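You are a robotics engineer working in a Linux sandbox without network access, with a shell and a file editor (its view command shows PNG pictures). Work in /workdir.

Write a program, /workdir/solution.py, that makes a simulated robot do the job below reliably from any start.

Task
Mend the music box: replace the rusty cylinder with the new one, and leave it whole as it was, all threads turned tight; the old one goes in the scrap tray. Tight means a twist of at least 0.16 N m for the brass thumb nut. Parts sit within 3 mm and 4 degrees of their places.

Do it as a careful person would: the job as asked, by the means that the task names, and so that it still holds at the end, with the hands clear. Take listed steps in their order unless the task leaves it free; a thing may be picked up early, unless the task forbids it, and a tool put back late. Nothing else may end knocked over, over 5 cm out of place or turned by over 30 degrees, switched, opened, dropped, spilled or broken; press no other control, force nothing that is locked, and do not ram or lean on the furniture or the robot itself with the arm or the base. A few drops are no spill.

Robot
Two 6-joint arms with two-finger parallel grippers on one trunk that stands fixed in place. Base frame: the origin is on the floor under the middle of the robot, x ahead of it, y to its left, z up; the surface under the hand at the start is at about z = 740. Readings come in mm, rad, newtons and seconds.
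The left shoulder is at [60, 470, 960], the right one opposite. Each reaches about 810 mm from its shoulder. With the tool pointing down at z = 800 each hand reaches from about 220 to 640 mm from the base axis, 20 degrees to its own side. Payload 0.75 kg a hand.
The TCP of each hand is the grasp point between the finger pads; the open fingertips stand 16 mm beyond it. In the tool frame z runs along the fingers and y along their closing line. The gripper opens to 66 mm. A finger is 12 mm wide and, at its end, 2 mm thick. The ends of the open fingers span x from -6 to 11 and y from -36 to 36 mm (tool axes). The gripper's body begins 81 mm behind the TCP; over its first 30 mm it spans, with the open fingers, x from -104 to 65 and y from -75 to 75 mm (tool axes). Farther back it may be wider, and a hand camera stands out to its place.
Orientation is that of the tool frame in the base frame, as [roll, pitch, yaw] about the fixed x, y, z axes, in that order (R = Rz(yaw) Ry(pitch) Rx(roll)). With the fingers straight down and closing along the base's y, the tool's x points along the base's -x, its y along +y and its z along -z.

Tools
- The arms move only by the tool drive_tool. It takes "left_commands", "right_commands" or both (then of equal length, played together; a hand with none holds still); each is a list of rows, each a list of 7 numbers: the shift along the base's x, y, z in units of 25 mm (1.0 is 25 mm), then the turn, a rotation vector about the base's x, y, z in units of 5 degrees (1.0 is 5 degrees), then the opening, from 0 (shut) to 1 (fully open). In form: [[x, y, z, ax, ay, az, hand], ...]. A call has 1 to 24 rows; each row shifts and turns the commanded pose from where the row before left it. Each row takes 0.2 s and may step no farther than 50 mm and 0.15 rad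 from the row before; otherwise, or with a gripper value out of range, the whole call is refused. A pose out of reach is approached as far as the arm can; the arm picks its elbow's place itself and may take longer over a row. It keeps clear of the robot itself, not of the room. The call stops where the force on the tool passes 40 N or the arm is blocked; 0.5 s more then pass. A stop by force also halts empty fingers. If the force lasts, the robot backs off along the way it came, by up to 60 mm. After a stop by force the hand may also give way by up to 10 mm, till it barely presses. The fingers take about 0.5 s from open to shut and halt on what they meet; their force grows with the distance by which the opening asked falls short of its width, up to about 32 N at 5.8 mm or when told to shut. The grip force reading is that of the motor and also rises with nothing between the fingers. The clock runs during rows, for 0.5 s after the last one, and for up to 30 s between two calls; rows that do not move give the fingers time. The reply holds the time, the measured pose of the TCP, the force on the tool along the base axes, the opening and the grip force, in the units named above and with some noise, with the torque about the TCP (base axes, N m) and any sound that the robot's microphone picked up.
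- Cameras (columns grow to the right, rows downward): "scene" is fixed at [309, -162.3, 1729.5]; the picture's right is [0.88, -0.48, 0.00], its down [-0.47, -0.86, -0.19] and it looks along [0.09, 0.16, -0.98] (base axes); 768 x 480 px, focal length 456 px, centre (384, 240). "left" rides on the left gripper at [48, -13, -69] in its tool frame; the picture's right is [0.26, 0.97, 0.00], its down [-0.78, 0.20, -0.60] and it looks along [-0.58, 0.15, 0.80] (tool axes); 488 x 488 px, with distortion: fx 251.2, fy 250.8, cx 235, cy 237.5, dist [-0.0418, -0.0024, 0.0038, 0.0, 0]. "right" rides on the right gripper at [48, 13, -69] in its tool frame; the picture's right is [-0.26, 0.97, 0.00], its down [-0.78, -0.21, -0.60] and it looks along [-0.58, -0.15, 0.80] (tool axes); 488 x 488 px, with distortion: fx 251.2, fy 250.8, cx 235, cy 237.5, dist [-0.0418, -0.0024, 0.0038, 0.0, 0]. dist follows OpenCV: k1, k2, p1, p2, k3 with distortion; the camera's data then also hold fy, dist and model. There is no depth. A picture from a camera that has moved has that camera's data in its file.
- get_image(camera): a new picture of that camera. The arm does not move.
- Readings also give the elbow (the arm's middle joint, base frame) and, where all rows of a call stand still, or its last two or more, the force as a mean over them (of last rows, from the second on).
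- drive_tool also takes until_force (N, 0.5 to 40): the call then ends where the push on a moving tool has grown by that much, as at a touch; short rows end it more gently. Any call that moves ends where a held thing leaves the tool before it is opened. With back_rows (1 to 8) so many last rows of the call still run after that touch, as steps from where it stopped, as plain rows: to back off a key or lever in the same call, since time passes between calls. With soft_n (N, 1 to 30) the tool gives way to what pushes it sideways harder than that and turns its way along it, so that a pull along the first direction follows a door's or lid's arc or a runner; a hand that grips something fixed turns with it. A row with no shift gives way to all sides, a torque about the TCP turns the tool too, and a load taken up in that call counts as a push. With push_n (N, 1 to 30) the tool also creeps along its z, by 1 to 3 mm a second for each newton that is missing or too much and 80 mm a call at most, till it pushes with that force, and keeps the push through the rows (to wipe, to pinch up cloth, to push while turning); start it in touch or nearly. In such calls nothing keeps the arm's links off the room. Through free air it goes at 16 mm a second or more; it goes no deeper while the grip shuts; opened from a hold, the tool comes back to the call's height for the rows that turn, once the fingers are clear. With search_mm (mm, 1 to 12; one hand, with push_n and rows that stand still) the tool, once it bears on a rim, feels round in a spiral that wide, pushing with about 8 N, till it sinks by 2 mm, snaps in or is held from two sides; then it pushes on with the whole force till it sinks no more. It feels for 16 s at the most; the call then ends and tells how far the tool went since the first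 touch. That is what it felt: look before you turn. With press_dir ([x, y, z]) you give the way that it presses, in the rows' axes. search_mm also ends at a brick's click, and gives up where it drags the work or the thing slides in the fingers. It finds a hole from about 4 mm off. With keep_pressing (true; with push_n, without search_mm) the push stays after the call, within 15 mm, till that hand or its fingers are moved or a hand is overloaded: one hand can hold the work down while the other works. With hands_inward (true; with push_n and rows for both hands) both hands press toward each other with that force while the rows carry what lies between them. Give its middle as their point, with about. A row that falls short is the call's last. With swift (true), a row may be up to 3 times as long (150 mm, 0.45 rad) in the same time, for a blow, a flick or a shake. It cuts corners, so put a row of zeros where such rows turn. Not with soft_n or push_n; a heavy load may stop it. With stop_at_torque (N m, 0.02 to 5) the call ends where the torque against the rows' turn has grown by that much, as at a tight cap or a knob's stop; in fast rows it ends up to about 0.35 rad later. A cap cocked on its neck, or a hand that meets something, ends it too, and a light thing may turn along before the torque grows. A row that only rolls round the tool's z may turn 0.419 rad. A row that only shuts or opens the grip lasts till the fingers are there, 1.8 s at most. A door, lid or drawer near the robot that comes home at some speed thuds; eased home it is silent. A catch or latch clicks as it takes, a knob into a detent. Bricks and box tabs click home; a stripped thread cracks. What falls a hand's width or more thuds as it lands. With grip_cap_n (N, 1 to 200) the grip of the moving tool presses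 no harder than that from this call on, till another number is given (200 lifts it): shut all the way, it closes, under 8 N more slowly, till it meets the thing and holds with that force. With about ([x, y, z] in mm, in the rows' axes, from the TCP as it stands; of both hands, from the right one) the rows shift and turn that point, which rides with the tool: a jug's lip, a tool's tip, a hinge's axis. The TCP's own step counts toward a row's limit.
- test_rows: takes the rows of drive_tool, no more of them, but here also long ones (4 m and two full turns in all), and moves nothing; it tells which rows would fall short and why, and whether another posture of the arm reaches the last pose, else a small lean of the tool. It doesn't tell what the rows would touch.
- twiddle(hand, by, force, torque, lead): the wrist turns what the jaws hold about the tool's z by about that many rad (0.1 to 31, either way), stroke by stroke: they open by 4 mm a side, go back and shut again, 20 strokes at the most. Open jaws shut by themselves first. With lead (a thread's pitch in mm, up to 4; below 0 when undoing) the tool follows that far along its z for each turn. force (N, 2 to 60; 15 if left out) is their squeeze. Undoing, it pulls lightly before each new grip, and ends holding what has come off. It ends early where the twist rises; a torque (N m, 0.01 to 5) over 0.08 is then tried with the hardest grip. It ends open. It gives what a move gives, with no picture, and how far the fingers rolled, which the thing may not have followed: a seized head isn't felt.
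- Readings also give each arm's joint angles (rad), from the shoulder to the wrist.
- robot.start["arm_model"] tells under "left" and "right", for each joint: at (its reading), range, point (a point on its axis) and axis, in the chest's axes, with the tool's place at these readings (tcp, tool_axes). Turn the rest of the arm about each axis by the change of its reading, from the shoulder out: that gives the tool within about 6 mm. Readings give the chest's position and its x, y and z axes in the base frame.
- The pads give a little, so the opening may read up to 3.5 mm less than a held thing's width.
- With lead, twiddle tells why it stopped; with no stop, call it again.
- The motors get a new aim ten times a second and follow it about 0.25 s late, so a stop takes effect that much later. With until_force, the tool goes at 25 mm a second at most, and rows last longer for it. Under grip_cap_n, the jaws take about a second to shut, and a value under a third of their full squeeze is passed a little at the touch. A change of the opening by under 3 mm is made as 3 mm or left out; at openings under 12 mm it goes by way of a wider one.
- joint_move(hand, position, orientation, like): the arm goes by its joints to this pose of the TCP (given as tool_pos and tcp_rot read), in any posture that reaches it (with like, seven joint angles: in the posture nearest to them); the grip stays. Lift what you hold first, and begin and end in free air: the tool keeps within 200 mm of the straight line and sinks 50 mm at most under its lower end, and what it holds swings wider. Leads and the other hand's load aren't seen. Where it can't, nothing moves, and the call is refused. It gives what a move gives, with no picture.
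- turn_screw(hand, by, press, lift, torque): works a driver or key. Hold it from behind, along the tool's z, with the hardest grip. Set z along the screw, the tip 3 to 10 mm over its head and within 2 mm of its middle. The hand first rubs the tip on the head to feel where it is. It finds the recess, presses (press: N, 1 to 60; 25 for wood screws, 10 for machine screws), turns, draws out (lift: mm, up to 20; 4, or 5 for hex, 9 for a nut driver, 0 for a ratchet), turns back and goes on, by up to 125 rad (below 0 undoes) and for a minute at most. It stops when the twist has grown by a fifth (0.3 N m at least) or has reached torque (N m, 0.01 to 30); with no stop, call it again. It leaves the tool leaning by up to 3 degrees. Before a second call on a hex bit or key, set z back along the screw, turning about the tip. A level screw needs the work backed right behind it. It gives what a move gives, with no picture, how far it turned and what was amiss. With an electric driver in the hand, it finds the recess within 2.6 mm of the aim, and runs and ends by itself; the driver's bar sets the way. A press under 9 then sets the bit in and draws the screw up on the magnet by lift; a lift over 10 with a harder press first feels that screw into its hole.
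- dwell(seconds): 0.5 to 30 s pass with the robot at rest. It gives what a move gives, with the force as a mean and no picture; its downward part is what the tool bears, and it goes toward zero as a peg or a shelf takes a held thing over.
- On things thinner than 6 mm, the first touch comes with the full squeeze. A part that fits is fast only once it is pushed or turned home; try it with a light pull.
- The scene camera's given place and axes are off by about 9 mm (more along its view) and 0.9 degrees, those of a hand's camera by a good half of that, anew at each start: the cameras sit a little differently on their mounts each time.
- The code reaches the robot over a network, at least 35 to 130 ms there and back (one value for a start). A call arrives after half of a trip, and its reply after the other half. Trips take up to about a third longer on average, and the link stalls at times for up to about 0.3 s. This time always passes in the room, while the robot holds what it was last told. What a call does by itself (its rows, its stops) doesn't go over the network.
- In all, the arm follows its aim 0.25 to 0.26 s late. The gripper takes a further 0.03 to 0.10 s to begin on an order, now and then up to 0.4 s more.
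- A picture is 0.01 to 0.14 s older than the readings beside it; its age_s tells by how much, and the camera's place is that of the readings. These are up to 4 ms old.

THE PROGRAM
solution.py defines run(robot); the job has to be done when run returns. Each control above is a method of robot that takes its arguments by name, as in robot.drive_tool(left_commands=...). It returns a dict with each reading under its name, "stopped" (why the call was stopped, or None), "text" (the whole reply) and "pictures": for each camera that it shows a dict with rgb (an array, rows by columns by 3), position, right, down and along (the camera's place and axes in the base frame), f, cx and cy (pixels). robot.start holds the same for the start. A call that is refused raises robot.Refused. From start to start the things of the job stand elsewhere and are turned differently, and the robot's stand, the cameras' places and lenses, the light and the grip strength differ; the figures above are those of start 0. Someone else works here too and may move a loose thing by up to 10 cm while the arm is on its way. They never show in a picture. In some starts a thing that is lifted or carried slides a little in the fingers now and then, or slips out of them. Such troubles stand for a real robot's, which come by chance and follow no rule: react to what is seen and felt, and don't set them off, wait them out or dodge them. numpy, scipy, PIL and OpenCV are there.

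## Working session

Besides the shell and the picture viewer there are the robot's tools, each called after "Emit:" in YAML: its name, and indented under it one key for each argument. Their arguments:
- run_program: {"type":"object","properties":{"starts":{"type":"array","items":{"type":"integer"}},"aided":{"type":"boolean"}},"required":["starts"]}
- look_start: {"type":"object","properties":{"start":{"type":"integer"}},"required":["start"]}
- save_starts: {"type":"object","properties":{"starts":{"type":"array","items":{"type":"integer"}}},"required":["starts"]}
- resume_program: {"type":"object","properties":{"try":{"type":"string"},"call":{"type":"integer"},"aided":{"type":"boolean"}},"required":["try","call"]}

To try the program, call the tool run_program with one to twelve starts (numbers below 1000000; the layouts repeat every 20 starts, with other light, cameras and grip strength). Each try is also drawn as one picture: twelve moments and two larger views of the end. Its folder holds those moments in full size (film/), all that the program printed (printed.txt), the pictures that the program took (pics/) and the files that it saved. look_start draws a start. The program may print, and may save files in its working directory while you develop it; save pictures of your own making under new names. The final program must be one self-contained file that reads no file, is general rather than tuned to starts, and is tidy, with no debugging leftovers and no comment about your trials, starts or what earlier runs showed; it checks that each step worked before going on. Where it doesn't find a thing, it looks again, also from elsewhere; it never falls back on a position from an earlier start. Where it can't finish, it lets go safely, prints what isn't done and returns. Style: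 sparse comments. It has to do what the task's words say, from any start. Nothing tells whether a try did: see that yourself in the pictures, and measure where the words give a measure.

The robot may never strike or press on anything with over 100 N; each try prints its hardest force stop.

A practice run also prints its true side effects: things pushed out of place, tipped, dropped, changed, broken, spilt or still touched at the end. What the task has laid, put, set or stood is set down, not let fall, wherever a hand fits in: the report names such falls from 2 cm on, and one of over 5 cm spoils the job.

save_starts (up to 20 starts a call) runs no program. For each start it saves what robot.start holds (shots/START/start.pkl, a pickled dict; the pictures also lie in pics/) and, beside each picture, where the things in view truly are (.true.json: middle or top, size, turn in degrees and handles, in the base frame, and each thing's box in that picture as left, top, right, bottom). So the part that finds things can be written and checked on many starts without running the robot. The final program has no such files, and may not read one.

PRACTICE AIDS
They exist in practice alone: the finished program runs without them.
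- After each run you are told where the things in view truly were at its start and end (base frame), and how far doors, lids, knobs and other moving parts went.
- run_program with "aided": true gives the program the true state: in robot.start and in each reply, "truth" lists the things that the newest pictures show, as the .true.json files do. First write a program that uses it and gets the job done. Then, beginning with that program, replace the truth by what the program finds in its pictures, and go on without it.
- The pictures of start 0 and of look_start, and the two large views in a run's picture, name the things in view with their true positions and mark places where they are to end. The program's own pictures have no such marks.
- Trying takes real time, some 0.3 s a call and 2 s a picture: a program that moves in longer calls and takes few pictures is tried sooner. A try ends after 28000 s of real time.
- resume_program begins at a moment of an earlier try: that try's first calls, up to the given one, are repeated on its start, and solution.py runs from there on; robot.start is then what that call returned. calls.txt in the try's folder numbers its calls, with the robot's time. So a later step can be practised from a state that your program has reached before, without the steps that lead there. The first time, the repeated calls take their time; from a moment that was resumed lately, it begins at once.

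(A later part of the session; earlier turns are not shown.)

```bash
cd /workdir; ls; wc -l src/*.py; cat sol_full.py; cat dev.py
```

```text
__pycache__
an1.py
an2.py
an3.py
an4.py
an5.py
an6.py
an7.py
an8.py
an9.py
cal.pkl
cal2.pkl
calcyl.py
chaos.py
dev.py
digest.py
droptest.py
dry.py
flow.py
geo.py
grid.py
inhand.py
kin.py
lay.py
meas.py
mont.py
nut205.pkl
pics
runs
shots
show.py
sol_chaos.py
sol_full.py
solution.py
src
src_bak020
src_bak028
src_bak031
start0
t1.py
t2.py
t20.py
t21.py
t22.py
t23.py
t24.py
t25.py
t26.py
t27.py
t28.py
t3.py
t4.py
t5.py
t6.py
t7.py
t8.py
t9.py
t_mask.py
v
  260 src/a_base.py
  383 src/b_arm.py
  264 src/c_sight.py
   81 src/d_parts.py
  481 src/e_bench.py
  405 src/f_job.py
 1874 total
import sys; sys.path.insert(0,'/workdir')
from dev import *
def run(robot):
    tofile(); play(Job(Counter(robot)))
# development loader: executes src/*.py in one namespace
import glob,os,pickle,numpy as np
np.set_printoptions(precision=2,suppress=True,linewidth=200)
for _f in sorted(glob.glob('/workdir/src/*.py')):
    exec(compile(open(_f).read(),_f,'exec'),globals())
VIEWS=[]
import builtins
LOGF=[None]
def say(*a): builtins.print(*a); print(*a) if LOGF[0] else None
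def print(*a,**k):
    if LOGF[0]: builtins.print(*a,file=LOGF[0],flush=True)
    else: builtins.print(*a,**k)
def tofile(): LOGF[0]=open('log.txt','w')
_look=Arm.look
def _dlook(self,view=None):
    v=_look(self,view); v.tag=''; v.hand=self.name; VIEWS.append(None)
    d={k:x for k,x in v.__dict__.items() if k not in ('smooth','light','free')}
    os.makedirs('views',exist_ok=True); pickle.dump(d,open('views/%03d.pkl'%(len(VIEWS)-1),'wb'))
    return v
Arm.look=_dlook
def loadview(f):
    v=View.__new__(View); v.__dict__.update(pickle.load(open(f,'rb')))
    v.smooth=cv2.GaussianBlur(v.rgb.astype(np.float32),(0,0),0.8); v.light=cv2.GaussianBlur(v.smooth.mean(2),(0,0),6)+20; v.free=np.ones(v.rgb.shape[:2],bool); v.mask_fingers(); return v
def deg(d): return np.r_[d[:3],np.degrees(d[3:])]
def truth_mat(truth):
    b=[x for x in truth if 'board' in x['name']][0]
    B=flat(*b['centre'][:2],0,np.radians(b['yaw']+90))*Pose((0,-10,0))
    out={}
    for x in truth:
        if 'centre' in x: out.setdefault(x['name'],B.inv()*flat(*x['centre'],np.radians(x['yaw'])))
    return B,out
def save(a,path):
    cv2.imwrite(path,np.ascontiguousarray(a[...,::-1]))

def overlay(v,items,scale=2,crop=None,gamma=0.7):
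    im=cv2.resize((255*(v.rgb/255.)**gamma).astype(np.uint8),None,fx=scale,fy=scale,interpolation=cv2.INTER_CUBIC)
    allp=[]
    for i,(sh,po) in enumerate(items):
        s=Sighting(v,sh,po,items[:i]+items[i+1:],1)
        for u in (s.uv+0.5)*scale-0.5:
            cv2.circle(im,(int(round(u[0]*16)),int(round(u[1]*16))),12,[(0,255,0),(255,0,255),(0,255,255),(255,0,0)][i%4],-1,cv2.LINE_AA,4)
    if crop is not None:
        c=(v.project(crop[0])*scale).astype(int); h=crop[1]
        im=cv2.copyMakeBorder(im,h,h,h,h,0); c=np.clip(c,0,int(488*scale)); im=im[c[1]:c[1]+2*h,c[0]:c[0]+2*h]
    return im
def sheet(ims,cols,path='/workdir/v/o1.png'):
    ims=list(ims)+[np.zeros_like(ims[0])]*(-len(ims)%cols)
    save(np.vstack([np.hstack(ims[i:i+cols]) for i in range(0,len(ims),cols)]),path)
class Counter:
    def __init__(s,robot,n=0): s._r=robot; s.n=n; s.start=robot.start; s.Refused=robot.Refused; s.log=[]
    def __getattr__(s,k):
        f=getattr(s._r,k)
        def g(**a):
            s.n+=1; r=f(**a)
            if 'truth' in r: s.truth=r['truth']
            return r
        return g
def checkpoint(name,cell,*state):
    r=cell.robot; rd=cell.reading; cell.robot=None; cell.reading={k:v for k,v in rd.items() if k!='pictures'}
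    pickle.dump((r.n,len(VIEWS),cell,state),open(f'ck_{name}.pkl','wb')); cell.robot=r; cell.reading=rd
    print(f'== checkpoint {name} call {r.n} t {rd["t"]}')
def restore(path,robot):
    n,nv,cell,state=pickle.load(open('/workdir/runs/'+path,'rb')); cell.robot=Counter(robot,n); VIEWS.extend([None]*nv)
    return (cell,)+state

# ---- logging hooks
LOG=[]
def _wrap(cls,name,post=None,pre=None):
    f=getattr(cls,name)
    def g(self,*a,**k):
        if pre: pre(self,*a,**k)
        r=f(self,*a,**k)
        if post: post(self,r,*a,**k)
        return r
    setattr(cls,name,g)
def _fitlog(self,r,part,views,guess,spread,frame=None):
    d=deg(r.pose.minus(guess))
    print('   fit v%d %-8s s%.1f share %.2f n %3d d %5.1f %5.1f %5.1f | %5.1f %5.1f %5.1f'%(len(VIEWS)-1,part.name[:8],spread[0],r.share,r.count,*d))
_wrap(Bench,'fit',_fitlog)
def _calllog(self,r,method,**k):
    p=self.pose; F=r[self.name+'_force']; T=r[self.name+'_torque']
    rows=k.get(self.name+'_commands',[])
    print('  c%d t%.0f %s n%d p %6.1f %6.1f %6.1f tilt %.1f q5 %5.2f op %.1f F %5.1f %5.1f %5.1f Tz %5.2f %s'%(self.cell.robot.n,r['t'],self.name[0],len(rows),*p.p,180-np.degrees(p.tilt),self.q[5],self.opening,*F,T[2],r['stopped'] or ''))
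_wrap(Arm,'call',_calllog)
for _n in ('travel','reach_for','pick','put','seat','creep','find','let_go','lift'):
    _wrap(Bench,_n,pre=lambda self,arm,*a,_n=_n,**k: print(' >',_n,arm.name[0],*[getattr(x,'name',None) or (np.round(x.p,1) if isinstance(x,Pose) else '') for x in a]))
_wrap(Bench,'creep',post=lambda s,r,*a,**k: print(' < creep left %.1f'%r))
_wrap(Arm,'look',post=lambda s,v,*a,**k: print('  look v%d grid %d %.2f'%(len(VIEWS)-1,*v.stat[:2]),deg(v.stat[2])))
def ck(name,job):
    cell=job.cell; r=cell.robot; rd=cell.reading; cell.robot=None; cell.reading={k:v for k,v in rd.items() if k!='pictures'}
    vs=[a.__dict__.pop('view',None) for a in cell.arms]
    pickle.dump((r.n,len(VIEWS),job),open(f'ck_{name}.pkl','wb'))
    for a,v in zip(cell.arms,vs): a.view=v
    cell.robot=r; cell.reading=rd
    print(f'== checkpoint {name} call {r.n} t {rd["t"]}')
def unck(path,robot):
    n,nv,job=pickle.load(open(glob.glob('/workdir/runs/'+path)[0],'rb')); job.cell.robot=Counter(robot,n); VIEWS.extend([None]*nv)
    shapes={'case':CASE,'cover':COVER,'bridge':BRIDGE,'thumb nut':NUT,'rusty cylinder':CYLINDER,'new cylinder':CYLINDER,'scrap tray':TRAY}
    import unittest.mock as m
    with m.patch.dict(globals(),{'Cell':lambda r:job.cell}): fresh=Job(None)
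    for p,f in zip(job.parts,fresh.parts):
        for k,x in f.__dict__.items():
            if k not in ('carrier','local','lost','grip'): setattr(p,k,x)
        p.__dict__.setdefault('lost',False); p.__dict__.setdefault('grip',None)
    for k,x in fresh.__dict__.items(): job.__dict__.setdefault(k,x)
    return job
import traceback
NAMES='survey open slid nut0 nut1 bridge scrap new bridge2 on0 on1 back cover end'.split()
def _guard(j,name,step):
    def g():
        try: return step()
        except Exception as e:
            print(traceback.format_exc()); say('! mishap in',name,repr(e),'call',j.cell.robot.n); j.nm=getattr(j,'nm',0)+1; ck('mishap%d'%j.nm,j); raise
    return g
def play(j,after=None,until=None):
    steps=list(zip(NAMES,[s for _,s in j.steps()]))
    for name,step in steps[NAMES.index(after)+1 if after else 0:NAMES.index(until)+1 if until else None]:
        try: j.attempt(_guard(j,name,step))
        except Failed as e:
            print(traceback.format_exc()); say('FAILED in',name,repr(e),'call',j.cell.robot.n); ck('fail',j)
            j.give_up()
            return
        ck(name,j)
    import time,resource; say('done',j.cell.robot.n,j.cell.reading['t'],'cpu %.0f'%time.process_time(),'MB',resource.getrusage(0).ru_maxrss//1000)
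_wrap(Bench,'find',post=lambda s,r,arm,part,*a: print('! found',part.name,part.pose(part.middle),'tilt %.0f'%np.degrees(part.pose.tilt)))
```

```bash
cd /workdir; cat src/a_base.py src/b_arm.py
```

```text
import collections
import contextlib
import functools
import itertools

import cv2
import numpy as np
from scipy.spatial import ConvexHull, cKDTree
from scipy.spatial.transform import Rotation

TABLE_Z, MAT_Z = 740.0, 746.0
MAT_CENTRE = np.array([0.0, 10.0, MAT_Z])
MAT_HALF = np.array([180.0, 430.0])
PITCH = 20.0
FULL_OPEN = 66.0
JOINTS = [0, 1, 3, 4, 5, 6]
UP = np.array([0.0, 0.0, 1.0])
FINGER = [(-2, 0, 16), (9, 0, 16), (-2, 3, 16), (9, 3, 16), (-10, 0, -20), (11, 0, -5), (12.5, 10, -5),
          (-12, 4, -50), (18, 3, -50), (18, 32, -45), (-12, 32, -45)]
KNUCKLE = list(itertools.product((-12, 19), (4, 60), (-33, -57))) + [(25, 4, -45), (25, 60, -45)]


class Failed(Exception):
    """A step could not be done."""


def rot(v):
    return cv2.Rodrigues(np.asarray(v, float))[0]


def rotvec(R):
    return Rotation.from_matrix(R).as_rotvec()


def unit(v):
    v = np.asarray(v, float)
    return v / np.maximum(np.linalg.norm(v, axis=-1, keepdims=True), 1e-12)


def wrap(a, period=2 * np.pi):
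    return (a + period / 2) % period - period / 2


def nearest_rotation(M):
    u, _, vt = np.linalg.svd(np.asarray(M, float))
    return u @ vt


class Pose:
    def __init__(self, p=(0, 0, 0), R=None):
        self.p = np.array(p, float)
        self.R = np.eye(3) if R is None else np.array(R, float)

    def __mul__(self, other):
        return Pose(self(other.p), self.R @ other.R)

    def __call__(self, points):
        return np.asarray(points, float) @ self.R.T + self.p

    def inv(self):
        return Pose(-self.p @ self.R, self.R.T)

    def moved(self, d):
        """Shifted by d[:3] and turned about its origin by d[3:], in the outer axes."""
        return Pose(self.p + d[:3], rot(d[3:]) @ self.R if len(d) > 3 else self.R)

    def raised(self, dz):
        return Pose(self.p + dz * UP, self.R)

    def minus(self, other):
        return np.r_[self.p - other.p, rotvec(self.R @ other.R.T)]

    @property
    def yaw(self):
        return np.arctan2(-self.R[0, 1], self.R[1, 1])

    @property
    def tilt(self):
        return np.arccos(np.clip(self.R[2, 2], -1, 1))


def flat(x, y, z, yaw=0.0):
    return Pose((x, y, z), rot(yaw * UP))


def hand_down(p, heading, lean=0.0):
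    """Tool pose with the camera looking along heading; lean swings the fingers that way."""
    return Pose(p, rot(heading * UP) @ rot([0, -lean, 0]) @ np.diag([-1.0, 1.0, -1.0]))


def off_mat(points):
    """How far points lie outside the board's border; below zero on the board."""
    return (np.abs(np.asarray(points)[..., :2] - MAT_CENTRE[:2]) - MAT_HALF).max(-1)


def ground(point):
    return TABLE_Z if off_mat(point) > 0 else MAT_Z


def finger_corners(opening):
    return [(np.array(part, float) + [0, opening / 2, 0]) * [1, side, 1]
            for side in (1, -1) for part in (FINGER, KNUCKLE)]


class View:
    """A picture with its lens and the camera's pose."""

    def __init__(self, picture):
        self.rgb = np.asarray(picture['rgb'], np.uint8)
        self.f = np.array([picture['f'], picture.get('fy', picture['f'])], float)
        self.c = np.array([picture['cx'], picture['cy']], float)
        self.dist = np.array(picture.get('dist', np.zeros(5)), float)
        axes = np.array([picture['right'], picture['down'], picture['along']], float).T
        self.given = self.pose = Pose(picture['position'], nearest_rotation(axes))
        self.smooth = cv2.GaussianBlur(self.rgb.astype(np.float32), (0, 0), 0.8)
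        self.light = cv2.GaussianBlur(self.smooth.mean(2), (0, 0), 6) + 20
        self.free = np.ones(self.rgb.shape[:2], bool)
        self.tool, self.opening = None, FULL_OPEN

    def mask_fingers(self):
        mask = np.zeros(self.free.shape, np.uint8)
        for corners in finger_corners(self.opening):
            uv = self.project(self.tool((corners[:, None] + corners).reshape(-1, 3) / 2))
            cv2.fillConvexPoly(mask, cv2.convexHull(uv.astype(np.int32)), 1)
        self.free = cv2.dilate(mask, np.ones((7, 7), np.uint8)) == 0

    def project(self, points):
        q = (np.asarray(points, float) - self.pose.p) @ self.pose.R
        xy = q[..., :2] / np.maximum(q[..., 2:], 1e-3)
        x, y = xy[..., 0], xy[..., 1]
        r2 = np.minimum(x * x + y * y, 4.0)
        k1, k2, p1, p2, k3 = self.dist
        g = 1 + r2 * (k1 + r2 * (k2 + r2 * k3))
        u = x * g + 2 * p1 * x * y + p2 * (r2 + 2 * x * x)
        v = y * g + p1 * (r2 + 2 * y * y) + 2 * p2 * x * y
        return np.clip(np.stack([u, v], -1) * self.f + self.c, -1e4, 1e4)

    def rays(self, uv):
        """Rays through pixels, in the camera's axes."""
        uv = np.asarray(uv, float)
        K = np.array([[self.f[0], 0, self.c[0]], [0, self.f[1], self.c[1]], [0, 0, 1]])
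        n = cv2.undistortPointsIter(uv.reshape(-1, 1, 2), K, self.dist, None, None, (3, 20, 1e-8))
        return np.concatenate([n.reshape(uv.shape), np.ones(uv.shape[:-1] + (1,))], -1)

    def on_level(self, uv, z):
        d = self.rays(uv) @ self.pose.R.T
        return self.pose.p + d * ((z - self.pose.p[2]) / np.minimum(d[..., 2], -1e-3))[..., None]

    def contains(self, uv, margin=3):
        return np.all((uv >= margin) & (uv < np.array(self.free.shape[::-1]) - margin), axis=-1)

    def sees(self, uv):
        h, w = self.free.shape
        return self.contains(uv) & self.free[np.clip(uv[..., 1], 0, h - 1).astype(int),
                                             np.clip(uv[..., 0], 0, w - 1).astype(int)]

    def sample(self, uv, image=None):
        image = self.smooth if image is None else image
        m = uv.reshape(-1, uv.shape[-2], 2).astype(np.float32)
        out = cv2.remap(image, m[..., 0], m[..., 1], cv2.INTER_LINEAR, borderMode=cv2.BORDER_REPLICATE)
        return out.reshape(uv.shape[:-1] + image.shape[2:])


def is_blue(c):
    r, g, b = c[..., 0], c[..., 1], c[..., 2]
    return (b > 1.2 * r + 2) & (b > 1.12 * g) & (g > 0.98 * r) & (b > 25)


def grid_points(view):
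    """Points on the mat's printed lines: rays and normals of the planes through the lines."""
    f = view.rgb.astype(np.float32)
    g = cv2.GaussianBlur(np.log(f[..., :2].mean(2) + 12), (0, 0), 1.3)
    gx, gy = cv2.Sobel(g, -1, 1, 0) / 8, cv2.Sobel(g, -1, 0, 1) / 8
    xx, yy, xy = cv2.Sobel(g, -1, 2, 0) / 4, cv2.Sobel(g, -1, 0, 2) / 4, cv2.Sobel(g, -1, 1, 1) / 4
    root = np.hypot((xx - yy) / 2, xy)
    across, along = root - (xx + yy) / 2, np.abs((xx + yy) / 2 + root)
    angle = 0.5 * np.arctan2(-2 * xy, yy - xx)
    nx, ny = np.cos(angle), np.sin(angle)
    t = (gx * nx + gy * ny) / np.maximum(across, 1e-9)
    blue = is_blue(cv2.GaussianBlur(f, (0, 0), 1.5)) & view.free
    blue = cv2.erode(blue.astype(np.uint8), np.ones((5, 5), np.uint8), borderValue=0) > 0
    if blue.sum() < 500:
        return np.zeros((0, 3)), np.zeros((0, 3))
    ok = blue & (across > 3 * np.median(along[blue])) & (along < 0.6 * across)
    ok &= (np.abs(t * nx) <= 0.55) & (np.abs(t * ny) <= 0.55)
    field = np.dstack([np.cos(2 * angle), np.sin(2 * angle), np.ones_like(g)]) * (ok * across)[..., None]
    field = cv2.GaussianBlur(field, (0, 0), 2.5)
    ok &= np.hypot(field[..., 0], field[..., 1]) > 0.75 * field[..., 2]
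    _, labels, stats, _ = cv2.connectedComponentsWithStats(ok.astype(np.uint8))
    v, u = np.nonzero(ok & (stats[labels, 4] >= 5))
    if len(u) < 10:
        return np.zeros((0, 3)), np.zeros((0, 3))
    a = 0.5 * np.arctan2(field[v, u, 1], field[v, u, 0])
    uv = np.c_[u + (t * nx)[v, u], v + (t * ny)[v, u]]
    rays = view.rays(uv)
    return rays, unit(np.cross(rays, view.rays(uv + np.c_[-np.sin(a), np.cos(a)])))


def search_grid(rays, normals, guess):
    """Coarse camera pose from the lines' directions and spacing, nearest to the guess."""
    R = guess.R
    keep = unit(rays @ R.T)[:, 2] < -0.35
    rays, normals = rays[keep], normals[keep]
    rows = np.arange(len(rays))
    for scale in (0.2, 0.15, 0.1, 0.07, 0.05, 0.04, 0.04, 0.04):
        N = normals @ R.T
        k = (np.abs(N[:, 1]) < np.abs(N[:, 0])).astype(int)
        e, J = N[rows, k], np.cross(N, np.eye(3)[k])
        w = 1 / (1 + (e / scale) ** 2) ** 2
        R = rot(-np.linalg.solve(J.T @ (J * w[:, None]) + np.eye(3), J.T @ (w * e))) @ R
    D = unit(rays @ R.T)
    slope, w = D[rows, 1 - k] / -D[:, 2], D[:, 2] ** 4 * (np.abs(e) < 0.12)
    heights = guess.p[2] - MAT_Z + np.arange(-35, 35, 0.5)
    Z = np.array([np.exp(2j * np.pi * heights[:, None] * slope[k != j] / PITCH) @ w[k != j] for j in (0, 1)])
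    i = np.abs(Z).sum(0).argmax()
    xy = guess.p[:2] + wrap(-np.angle(Z[:, i]) * PITCH / (2 * np.pi) - guess.p[:2], PITCH)
    return Pose((*xy, heights[i] + MAT_Z), R)


def fit_grid(rays, normals, pose, prior, prior_info, focal):
    """Refines a camera pose on the grid; gives it with its information and the inliers."""
    N = normals @ pose.R.T
    keep = (unit(rays @ pose.R.T)[:, 2] < -0.3) & (np.abs(N[:, :2]).min(1) < 0.15)
    rays, k = rays[keep], (np.abs(N[keep, 1]) > np.abs(N[keep, 0])).astype(int)
    if len(rays) < 60:
        return pose, np.zeros((6, 6)), 0, 0.0
    rows = np.arange(len(rays))
    for scale in (6, 4, 3, 2, 1.5, 1, 0.7, 0.5, 0.5, 0.5):
        D, h = rays @ pose.R.T, pose.p[2] - MAT_Z
        line = np.round((pose.p[k] - h * D[rows, k] / D[:, 2]) / PITCH) * PITCH
        N = np.zeros((len(rays), 3))
        N[rows, k], N[:, 2] = h, line - pose.p[k]
        gain = focal / np.linalg.norm((N @ pose.R)[:, :2], axis=1)
        e = (N * D).sum(1) * gain
        J = np.c_[np.zeros((len(rays), 2)), D[rows, k], np.cross(D, N)]
        J[rows, k] = -D[:, 2]
        J *= gain[:, None]
        spacing = -PITCH * D[:, 2] * gain
        w = 0.25 * (spacing > 6) / (1 + (e / np.clip(spacing / 6, 0.3, scale)) ** 2) ** 2
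        info, pull = J.T @ (J * w[:, None]), J.T @ (w * e)
        pose = pose.moved(-np.linalg.solve(info + prior_info, pull + prior_info @ pose.minus(prior)))
    inliers = np.abs(e) < 0.8
    return pose.moved(-np.linalg.solve(info + 0.02 * prior_info, pull)), info, inliers.sum(), inliers.mean()


def mat_offset(view):
    """Whole grid steps by which to shift a view so that the board's border fits, and how much of it shows."""
    steps = PITCH * np.array(list(itertools.product(range(-10, 11), range(-18, 19), [0])))
    counts = np.zeros((2, len(steps)))
    for axis, side in itertools.product((0, 1), (-1, 1)):
        out, half = side * np.eye(3)[axis], MAT_HALF[1 - axis]
        border = (MAT_CENTRE + out * MAT_HALF[axis]
                  + np.arange(15 - half, half - 10, 10)[:, None] * np.eye(3)[1 - axis]) - steps[:, None]
        uv = [view.project(border + gap * out) for gap in (-6, 7)]
        inner, outer = [view.sample(a) + 1 for a in uv]
        redder = outer[..., 0] / outer[..., 2] > np.maximum(1.6 * inner[..., 0] / inner[..., 2], 1.05)
        steep = unit(border - view.pose.p)[..., 2] < -0.45
        counts[axis] += (view.sees(uv[0]) & view.sees(uv[1]) & steep & is_blue(inner) & redder).sum(1)
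    best = np.sqrt(counts).sum(0).argmax()
    return steps[best], 10 * counts[:, best].min()
CAMERA_MOUNT = {
    'left': Pose((47.5, -12.8, -70.0), nearest_rotation(
        [[0.255, -0.776, -0.577], [0.967, 0.205, 0.152], [0.0, -0.596, 0.803]])),
    'right': Pose((47.5, 12.8, -69.2), nearest_rotation(
        [[-0.256, -0.776, -0.576], [0.967, -0.205, -0.154], [0.001, -0.596, 0.803]])),
}
# Errors of an arm: joint zeros, foot, camera mount, sag, and a remainder that depends on the posture.
ERROR_SD = np.r_[0.015, 0.01, 0.01, 0.06, 0.03, 0.04, 8, 8, 4, 0.004, 0.006, 0.02,
                 5, 5, 5, 0.007, 0.007, 0.007, 0.005, 0.005, 0.5, 0.5, 0.4, 0.0015, 0.0015, 0.001]
FRICTION_BAND = np.array([3.2, 12.0, 9.0, 2.0, 3.5, 3.0]) * 1e-3
DROOP = np.array([0, -14.0, -8.0, 0, 0, 0]) * 1e-3
LEAST_STEP = np.array([1.0, 3.0, 3.0, 1.5, 1.5, 1.5]) * 1e-3
# Outlines of an open finger's end: the tip's edge, the pad's front edge, the back.
FINGER_FAR = [((0, 0, 15.25), (7.5, 0, 15.25)), ((-2.45, 0, 13), (-9.7, 0, -20)), ((8.4, 2.5, 13), (12.1, 10, -5))]
FINGER_NEAR = [((0, 0, 14.45), (7.5, 0, 14.1)), ((-1.6, 0, 13), (-4.15, 0, -20)), ((8.6, 2.5, 13), (12.35, 10, -5))]


class Arm:
    def __init__(self, cell, name):
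        self.cell, self.name = cell, name
        start = cell.reading
        model = start['arm_model'][name]
        chest = Pose(start['chest position'], nearest_rotation(np.array(start['chest axes']).T))
        self.zero = np.array(model['at'])[JOINTS]
        self.limits = np.array(model['range'])[JOINTS]
        self.points = chest(np.array(model['point'])[JOINTS])
        self.axes = unit(np.array(model['axis'])[JOINTS]) @ chest.R.T
        self.home = chest * Pose(model['tcp'], nearest_rotation(np.array(model['tool_axes']).T))
        self.errors, self.cov = np.zeros(26), np.diag(ERROR_SD ** 2)
        self.q = self.zero.copy()
        self.bias = np.zeros(6)
        self.read()
        self.q_seen, self.slack = self.q.copy(), np.zeros(6)
        self.grip = 1.0
        self.aim_R = np.diag([-1.0, 1, -1])

    def get(self, what):
        return self.cell.reading[f'{self.name}_{what}']

    @property
    def opening(self):
        return float(self.get('opening'))

    @property
    def force(self):
        return self.cell.base.R @ self.get('force')

    def read(self):
        self.read_pose = Pose(self.get('tool_pos'), Rotation.from_euler('xyz', self.get('tcp_rot')).as_matrix())
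        self.q = self.solve(self.read_pose.moved(self.bias), np.array(self.get('joint angles'))[JOINTS], self.chain)

    def chain(self, q):
        """Nominal tool pose in the base frame, and its Jacobian."""
        link, axes, points = Pose(), [], []
        for axis, point, angle in zip(self.axes, self.points, q - self.zero):
            axes.append(link.R @ axis)
            points.append(link(point))
            R = rot(axis * angle)
            link = link * Pose(point - R @ point, R)
        tool, axes = link * self.home, np.array(axes)
        return tool, np.vstack([np.cross(axes, tool.p - np.array(points)).T, axes.T])

    def true_chain(self, q, errors=None):
        """True tool pose in the mat's frame, and its Jacobian."""
        x = self.errors if errors is None else errors
        lever = self.chain(q)[1][2] / 400
        tool, J = self.chain(q + x[:6] + np.r_[0, x[18:20] * lever[1:3], 0, 0, 0])
        foot = Pose(self.points[1])
        frame = self.cell.base * foot.moved(x[6:12]) * foot.inv()
        return (frame * tool).moved(x[20:]), np.vstack([frame.R @ J[:3], frame.R @ J[3:]])

    def mount(self, errors=None):
        return CAMERA_MOUNT[self.name].moved((self.errors if errors is None else errors)[12:18])

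    @property
    def pose(self):
        return self.true_chain(self.q)[0]

    @property
    def foot(self):
        return self.cell.base(self.points[1] + self.errors[6:9])[:2]

    def stretch(self, pose):
        """How far the wrist is from the shoulder with the tool at this pose."""
        return np.linalg.norm(pose((0, 0, -200)) - self.cell.base(self.points[1] + self.errors[6:9]))
< truncated lines 346-348 >
...  return np.arctan2(*(point[:2] - self.foot)[::-1])

    def solve(self, pose, q, chain):
        q = q.copy()
        for _ in range(40):
            tool, J = chain(q)
            e = pose.minus(tool)
            if np.abs(e * [1, 1, 1, 200, 200, 200]).max() < 0.005:
                break
            W = np.array([1, 1, 1, 200, 200, 200])[:, None] * J
            step = np.linalg.solve(W.T @ W + 20 * np.eye(6), W.T @ (e * [1, 1, 1, 200, 200, 200]))
            q += step / max(1.0, np.abs(step).max() / 0.4)
            q[2] = max(q[2], 0.1)
        return q

    def joints_for(self, pose):
        """Joint readings that bring the true tool to this pose, or None if out of reach."""
        if self.stretch(pose) > 600:
            return None
        turn = (-1 if self.name == 'left' else 1) * wrap(self.bearing(pose.p) - self.cell.base.yaw)
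        seed = np.array([turn, 0.5, 1.5, 0.0, 1.1, turn])
        tool, J = self.true_chain(seed)
        seed[5] += wrap(pose.yaw - tool.yaw) * np.sign(J[5, 5])
        q = self.solve(pose, seed, self.true_chain)
        q[5] = wrap(q[5])
        miss = pose.minus(self.true_chain(q)[0])
        inside = np.all(q > self.limits[:, 0] + 0.06) and np.all(q < self.limits[:, 1] - 0.06)
        return q if inside and q[2] > 0.4 and np.linalg.norm(miss[:3]) < 0.5 else None

    def call(self, method, **arguments):
        self.cell.reading = getattr(self.cell.robot, method)(**arguments)
        self.read()
        return self.cell.reading

    def drive(self, rows, **options):
        for row in rows:
            self.aim_R = rot(np.radians(5) * np.array(row[3:])) @ self.aim_R
        rows = [[float(v) for v in row] + [float(self.grip)] for row in rows]
        return self.call('drive_tool', **{f'{self.name}_commands': rows}, **options)

    def rest(self, rows=2, **options):
        return self.drive(np.zeros((rows, 6)), **options)

    def follow(self, path, loaded=False, **options):
        """Plays commanded poses (base frame); tells why it stopped, if it did.

        A joint trails its command by its friction, so the command is known from the joint and its slack."""
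        before, q_aim = self.q.copy(), self.q + DROOP + self.slack
        aim = self.chain(q_aim)[0]
        path = split_steps(aim, path)
        for i in range(0, len(path), 24):
            part, last = path[i:i + 24], self.q.copy()
            rows = [b.minus(a) / np.r_[[25.0] * 3, [np.radians(5)] * 3] for a, b in zip([aim] + part, part)]
            stopped = self.drive(rows, **options)['stopped']
            if stopped:
                self.slack = np.zeros(6)
                return stopped
            aim = part[-1]
        lag = self.solve(aim, self.q, self.chain) - self.q - DROOP
        moved = self.q - (last if len(path) % 24 > 3 else before)
        self.slack = lag if loaded else np.where(np.abs(moved) > 2 * LEAST_STEP, FRICTION_BAND * np.sign(moved),
                                                 np.clip(lag, -FRICTION_BAND, FRICTION_BAND))
        return None

    def nudge(self, d):
        """Shifts and turns the command by d, on top of whatever it leads the tool by."""
        aim, step = self.q + DROOP + self.slack, self.solve(self.pose.moved(d), self.q, self.true_chain) - self.q
        n = int(np.linalg.norm(d[:3]) / 6) + 1
        return self.follow([self.chain(aim + step * (i + 1) / n)[0] for i in range(n)], loaded=True)

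    def relax(self):
        """Takes the command back to where the tool is, so that it presses on nothing."""
        self.follow([self.chain(self.q + DROOP)[0]], loaded=True)

    def steer(self, goal, step=25.0, turn=0.13, **options):
        """Goes straight to these joint readings, leading each joint by its friction."""
        change = goal - self.q
        lead = DROOP + FRICTION_BAND * np.sign(change) * (np.abs(change) > LEAST_STEP / 2)
        a, b = self.chain(self.q)[0], self.chain(goal)[0]
        sweep = np.linalg.norm(b.minus(a)[3:]) if abs(change[5]) < 2 else np.abs(change[[0, 4, 5]]).sum()
        n = int(np.ceil(max(np.linalg.norm(b.p - a.p) / step, sweep / turn, 1)))
        pace = np.r_[0.4, np.ones(n - 1), 0.5, 0.15] if n > 2 else np.ones(n)
        path = []
        for t in np.cumsum(pace) / pace.sum():
            between = self.q + t * change
            q = self.solve(Pose(a.p + t * (b.p - a.p), self.chain(between)[0].R), between, self.chain)
            path.append(self.chain(q + lead)[0])
        return self.follow(path, **options)

    def move(self, pose, **options):
        goal = self.joints_for(pose)
        if goal is None:
            raise Failed(f'the {self.name} hand cannot reach {np.round(pose.p)}')
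        return self.steer(goal, **options)

    def roll(self, angle, step=0.4, **options):
        """Turns the tool about its own axis, counterclockwise as seen from behind it."""
        n = int(np.ceil(abs(angle) / step))
        row = np.r_[0, 0, 0, -self.aim_R[:, 2] * angle / n / np.radians(5)]
        for i in range(0, n, 24):
            stopped = self.drive([row] * min(n - i, 24), **options)['stopped']
            if stopped:
                self.slack = np.zeros(6)
                return stopped
        self.slack[5] = FRICTION_BAND[5] * np.sign(angle)
        return None

    def set_grip(self, width, **options):
        self.grip = float(np.clip(width / FULL_OPEN, 0, 1))
        self.rest(1, **options)

    def absorb(self, H, residual, noise):
        gain = self.cov @ H.T @ np.linalg.inv(H @ self.cov @ H.T + noise)
        self.errors += gain @ residual
        self.cov -= gain @ H @ self.cov
        self.cov = (self.cov + self.cov.T) / 2

    def camera(self, q, errors=None):
        return self.true_chain(q, errors)[0] * self.mount(errors)

    def camera_slopes(self, q):
        pose = self.camera(q)
        return np.array([self.camera(q, self.errors + 1e-3 * s).minus(pose) for s in np.diag(ERROR_SD)]).T / (
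            1e-3 * ERROR_SD)

    def snap(self):
        view = View(self.cell.robot.get_image(camera=self.name)['pictures'][self.name])
        tool = view.given * CAMERA_MOUNT[self.name].inv()
        view.q = self.solve(tool, self.q, self.chain)
        view.tool, view.opening = tool * CAMERA_MOUNT[self.name] * self.mount().inv(), self.opening
        view.mask_fingers()
        self.bias += 0.3 * (tool.minus(self.read_pose) - self.bias)
        self.q = view.q.copy()
        return view

    def forget(self, q):
        """Lets the part of the errors that depends on the posture fade, as the arm has moved."""
        keep = np.exp(-np.linalg.norm(q - self.q_seen) / 0.6 - 0.03)
        fade = np.r_[np.ones(20), np.full(6, keep)]
        self.errors *= fade
        self.cov = self.cov * np.outer(fade, fade) + np.diag((1 - fade ** 2) * ERROR_SD ** 2)
        self.cov[[6, 7, 11], [6, 7, 11]] += np.array([0.05, 0.05, 1e-4]) ** 2
        self.q_seen = q

    def learn(self, view, measured, info):
        noise = np.linalg.inv(info + 1e-9 * np.eye(6)) + np.diag([0.1, 0.1, 0.1, 4e-4, 4e-4, 4e-4]) ** 2
        errors, cov = self.errors.copy(), self.cov.copy()
        for _ in range(2):
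            H = self.camera_slopes(view.q)
            residual = measured.minus(self.camera(view.q)) + H @ (self.errors - errors)
            self.errors, self.cov = errors.copy(), cov.copy()
            self.absorb(H, residual, noise)

    def look(self, view=None):
        """Takes a picture, finds the camera's true pose on the mat's grid, and learns from it."""
        view = view or self.snap()
        self.forget(view.q)
        guess, H = self.camera(view.q), self.camera_slopes(view.q)
        spread = H @ self.cov @ H.T + np.diag([1.5, 1.5, 1.5, 0.005, 0.005, 0.005]) ** 2
        rays, normals = grid_points(view)
        fit = (guess, None, 0, 0.0)
        if len(rays) > 100:
            fit = fit_grid(rays, normals, guess, guess, np.linalg.inv(spread), view.f[0])
            if fit[3] < 0.8 and len(rays) > 500:
                coarse = search_grid(rays, normals, guess)
                other = fit_grid(rays, normals, coarse, guess, np.linalg.inv(spread) / 25, view.f[0])
                fit = max(fit, other, key=lambda item: item[2])
        measured, info, count, share = fit
        view.on_grid = count > 100 and share > 0.7
        view.stat = (count, share, measured.minus(guess))
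        if view.on_grid:
            jump = measured.minus(guess)
            if jump @ np.linalg.solve(H @ self.cov @ H.T + np.linalg.inv(info + 1e-9 * np.eye(6)), jump) > 40:
                self.cov[20:, 20:] += np.diag(jump ** 2)
            self.learn(view, measured, info)
        view.tool = self.true_chain(view.q)[0]
        view.pose = view.tool * self.mount()
        self.view = view
        return view

    def calibrate_mount(self, view, image, least):
        """Finds where the camera sits on the hand from the outlines of the open fingers."""
        grey = np.log(image.mean(2) + 25)
        points, owners = [], []
        for side in (1, -1):
            lines = FINGER_NEAR if (side < 0) == (self.name == 'left') else FINGER_FAR
            for (a, b), n in zip(lines, (8, 24, 20)):
                points.append((np.linspace(a, b, n) + [0, self.opening / 2, 0]) * [1, side, 1])
                owners.append([3, side * (self.opening / 2 + 2), 4])

        def outline(shift):
            view.pose = self.mount().moved(shift)
            uv = [view.project(p) for p in points]
            normals = [unit((a[-1] - a[0])[::-1] * [-1, 1]) for a in uv]
            normals = [n * np.sign(n @ (a.mean(0) - view.project(o))) for n, a, o in zip(normals, uv, owners)]
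            return np.vstack(uv), np.vstack([np.tile(n, (len(a), 1)) for n, a in zip(normals, uv)])

        world_pose = view.pose
        normals, shift = outline(np.zeros(3))[1][::3], np.zeros(3)
        for size, blur in ((2.0, 5), (0.5, 2)):
            shifts = shift + size * np.array(list(itertools.product(range(-11, 12), repeat=3)))
            uv = view.project(np.vstack(points)[::3] - shifts[:, None])
            contrast = view.sample(uv + blur * normals, grey) - view.sample(uv - blur * normals, grey)
            shift = shifts[np.clip(contrast, -0.3, 0.3).mean(1).argmax()]
        shift, prior = np.r_[shift, 0, 0, 0], np.diag([0, 0, 0, 1, 1, 1] / ERROR_SD[12:18] ** 2) + 0.01 * np.eye(6)
        for reach in (5, 4, 3, 2, 2):
            uv, normals = outline(shift)
            J = np.stack([((outline(shift + d * 1e-3)[0] - uv) * normals).sum(1) * 1e3 for d in np.eye(6)], -1)
            steps = np.arange(-reach, reach + 0.01, 0.25)
            profile = view.sample(uv[:, None] + steps[:, None] * normals[:, None], image).mean(2)
            slope = cv2.GaussianBlur(np.gradient(profile, axis=1), (9, 1), 2)
            e = steps[slope.argmax(1)]
            w = (slope.max(1) > 1) / (1 + (e / (0.3 * reach)) ** 2) ** 2
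            info = J.T @ (J * w[:, None])
            shift = shift + np.linalg.solve(info + prior, J.T @ (w * e) - prior @ shift)
        view.pose = world_pose
        good = (np.abs(e) < 0.8) & (slope.max(1) > 1)
        self.mount_stat = (self.mount().p + shift[:3], good.mean(), np.degrees(shift[3:]), e)
        if good.mean() < least or min(good[:52].mean(), good[52:].mean()) < 0.4:
            return False
        self.absorb(np.eye(26)[12:18], shift, np.linalg.inv(info / 4 + 1e-3 * prior) + np.diag([0.3, 0.25, 0.4, 0, 0, 0]) ** 2)
        return True


def split_steps(start, path):
    out = []
    for pose in path:
        d = pose.minus(start)
        n = int(np.ceil(max(np.linalg.norm(d[:3]) / 48, np.linalg.norm(d[3:]) / 0.145, 1)))
        out += [start.moved(d * (i + 1) / n) for i in range(n)]
        start = pose
    return out


class Cell:
    """The robot with its two arms, located on the mat. The mat's grid is the world frame."""

    def __init__(self, robot):
        self.robot, self.reading = robot, robot.start
        self.base = Pose((-400, -40, 0))
        self.arms = self.left, self.right = Arm(self, 'left'), Arm(self, 'right')

    def locate(self):
        """Looks at the board with each hand to place the robot on it, and calibrates the hand cameras."""
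        views = []
        for arm, side in ((self.left, 1), (self.right, -1)):
            brightest, placed = View(self.robot.start['pictures'][arm.name]).smooth, []
            for n, (x, y, z) in enumerate(((280, 340, 1030), (300, 230, 1040), (260, 400, 1060), (330, 170, 1000),
                                           (330, 300, 980))):
                arm.move(self.base * hand_down((x, side * y + 40, z), 0, -0.2))
                arm.rest()
                view = arm.snap()
                brightest = np.maximum(brightest, view.smooth)
                placed += [view] if self.place(arm, view) else []
                if n and placed and arm.calibrate_mount(view, brightest, 0.9 - 0.1 * n):
                    break
            else:
                raise Failed(f'the {arm.name} hand does not find the craft board')
            if arm is self.left:
                self.base = self.base.moved(np.r_[(placed[0].pose.p - arm.camera(placed[0].q).p)[:2], 0])
            for view in placed:
                arm.forget(view.q)
                arm.learn(view, view.pose, view.info)
                view.tool = view.pose * arm.mount().inv()
                view.mask_fingers()
            views += placed
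        return views

    def place(self, arm, view):
        """Finds a camera's pose from the board's grid and border alone."""
        rays, normals = grid_points(view)
        if len(rays) < 500:
            return False
        guess = arm.camera(view.q)
        view.pose, view.info, _, share = fit_grid(
            rays, normals, search_grid(rays, normals, guess), guess, np.eye(6) * 1e-3, view.f[0])
        shift, border = mat_offset(view)
        view.pose = view.pose.moved(shift)
        return share > 0.8 and border > 50 and (arm is self.left or np.abs(view.pose.p - guess.p).max() < 70)

    def follow_board(self, arm, view, moved):
        """Finds how much of a hand's move the board has made with it. Gives the robot's shift in the board's frame."""
        guess = arm.camera(view.q)
        rays, normals = grid_points(view)
        loose = np.diag(1 / np.array([8, 8, 1.5, 0.005, 0.005, 0.03]) ** 2)
        trail = -moved * np.linspace(0, 1, int(np.linalg.norm(moved) / 4) + 2)[:, None]
        fits = [fit_grid(rays, normals, guess.moved(d), guess.moved(d), loose, view.f[0]) for d in trail[::2]]
        jumps = [fit[0].minus(guess) for fit in fits if fit[2] > 200 and fit[3] > 0.8]
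        jump = min(jumps, key=lambda d: np.linalg.norm(d[:3] - trail, axis=1).min() + np.linalg.norm(d) / 10,
                   default=np.zeros(6))
        print('   board', deg(jump))
        if np.linalg.norm(jump[:2]) < 1.5 and abs(jump[5]) < 0.006:
            return Pose()
        shift = guess.moved(jump * (1, 1, 0, 0, 0, 1)) * guess.inv()
        self.base = shift * self.base
        return shift
```

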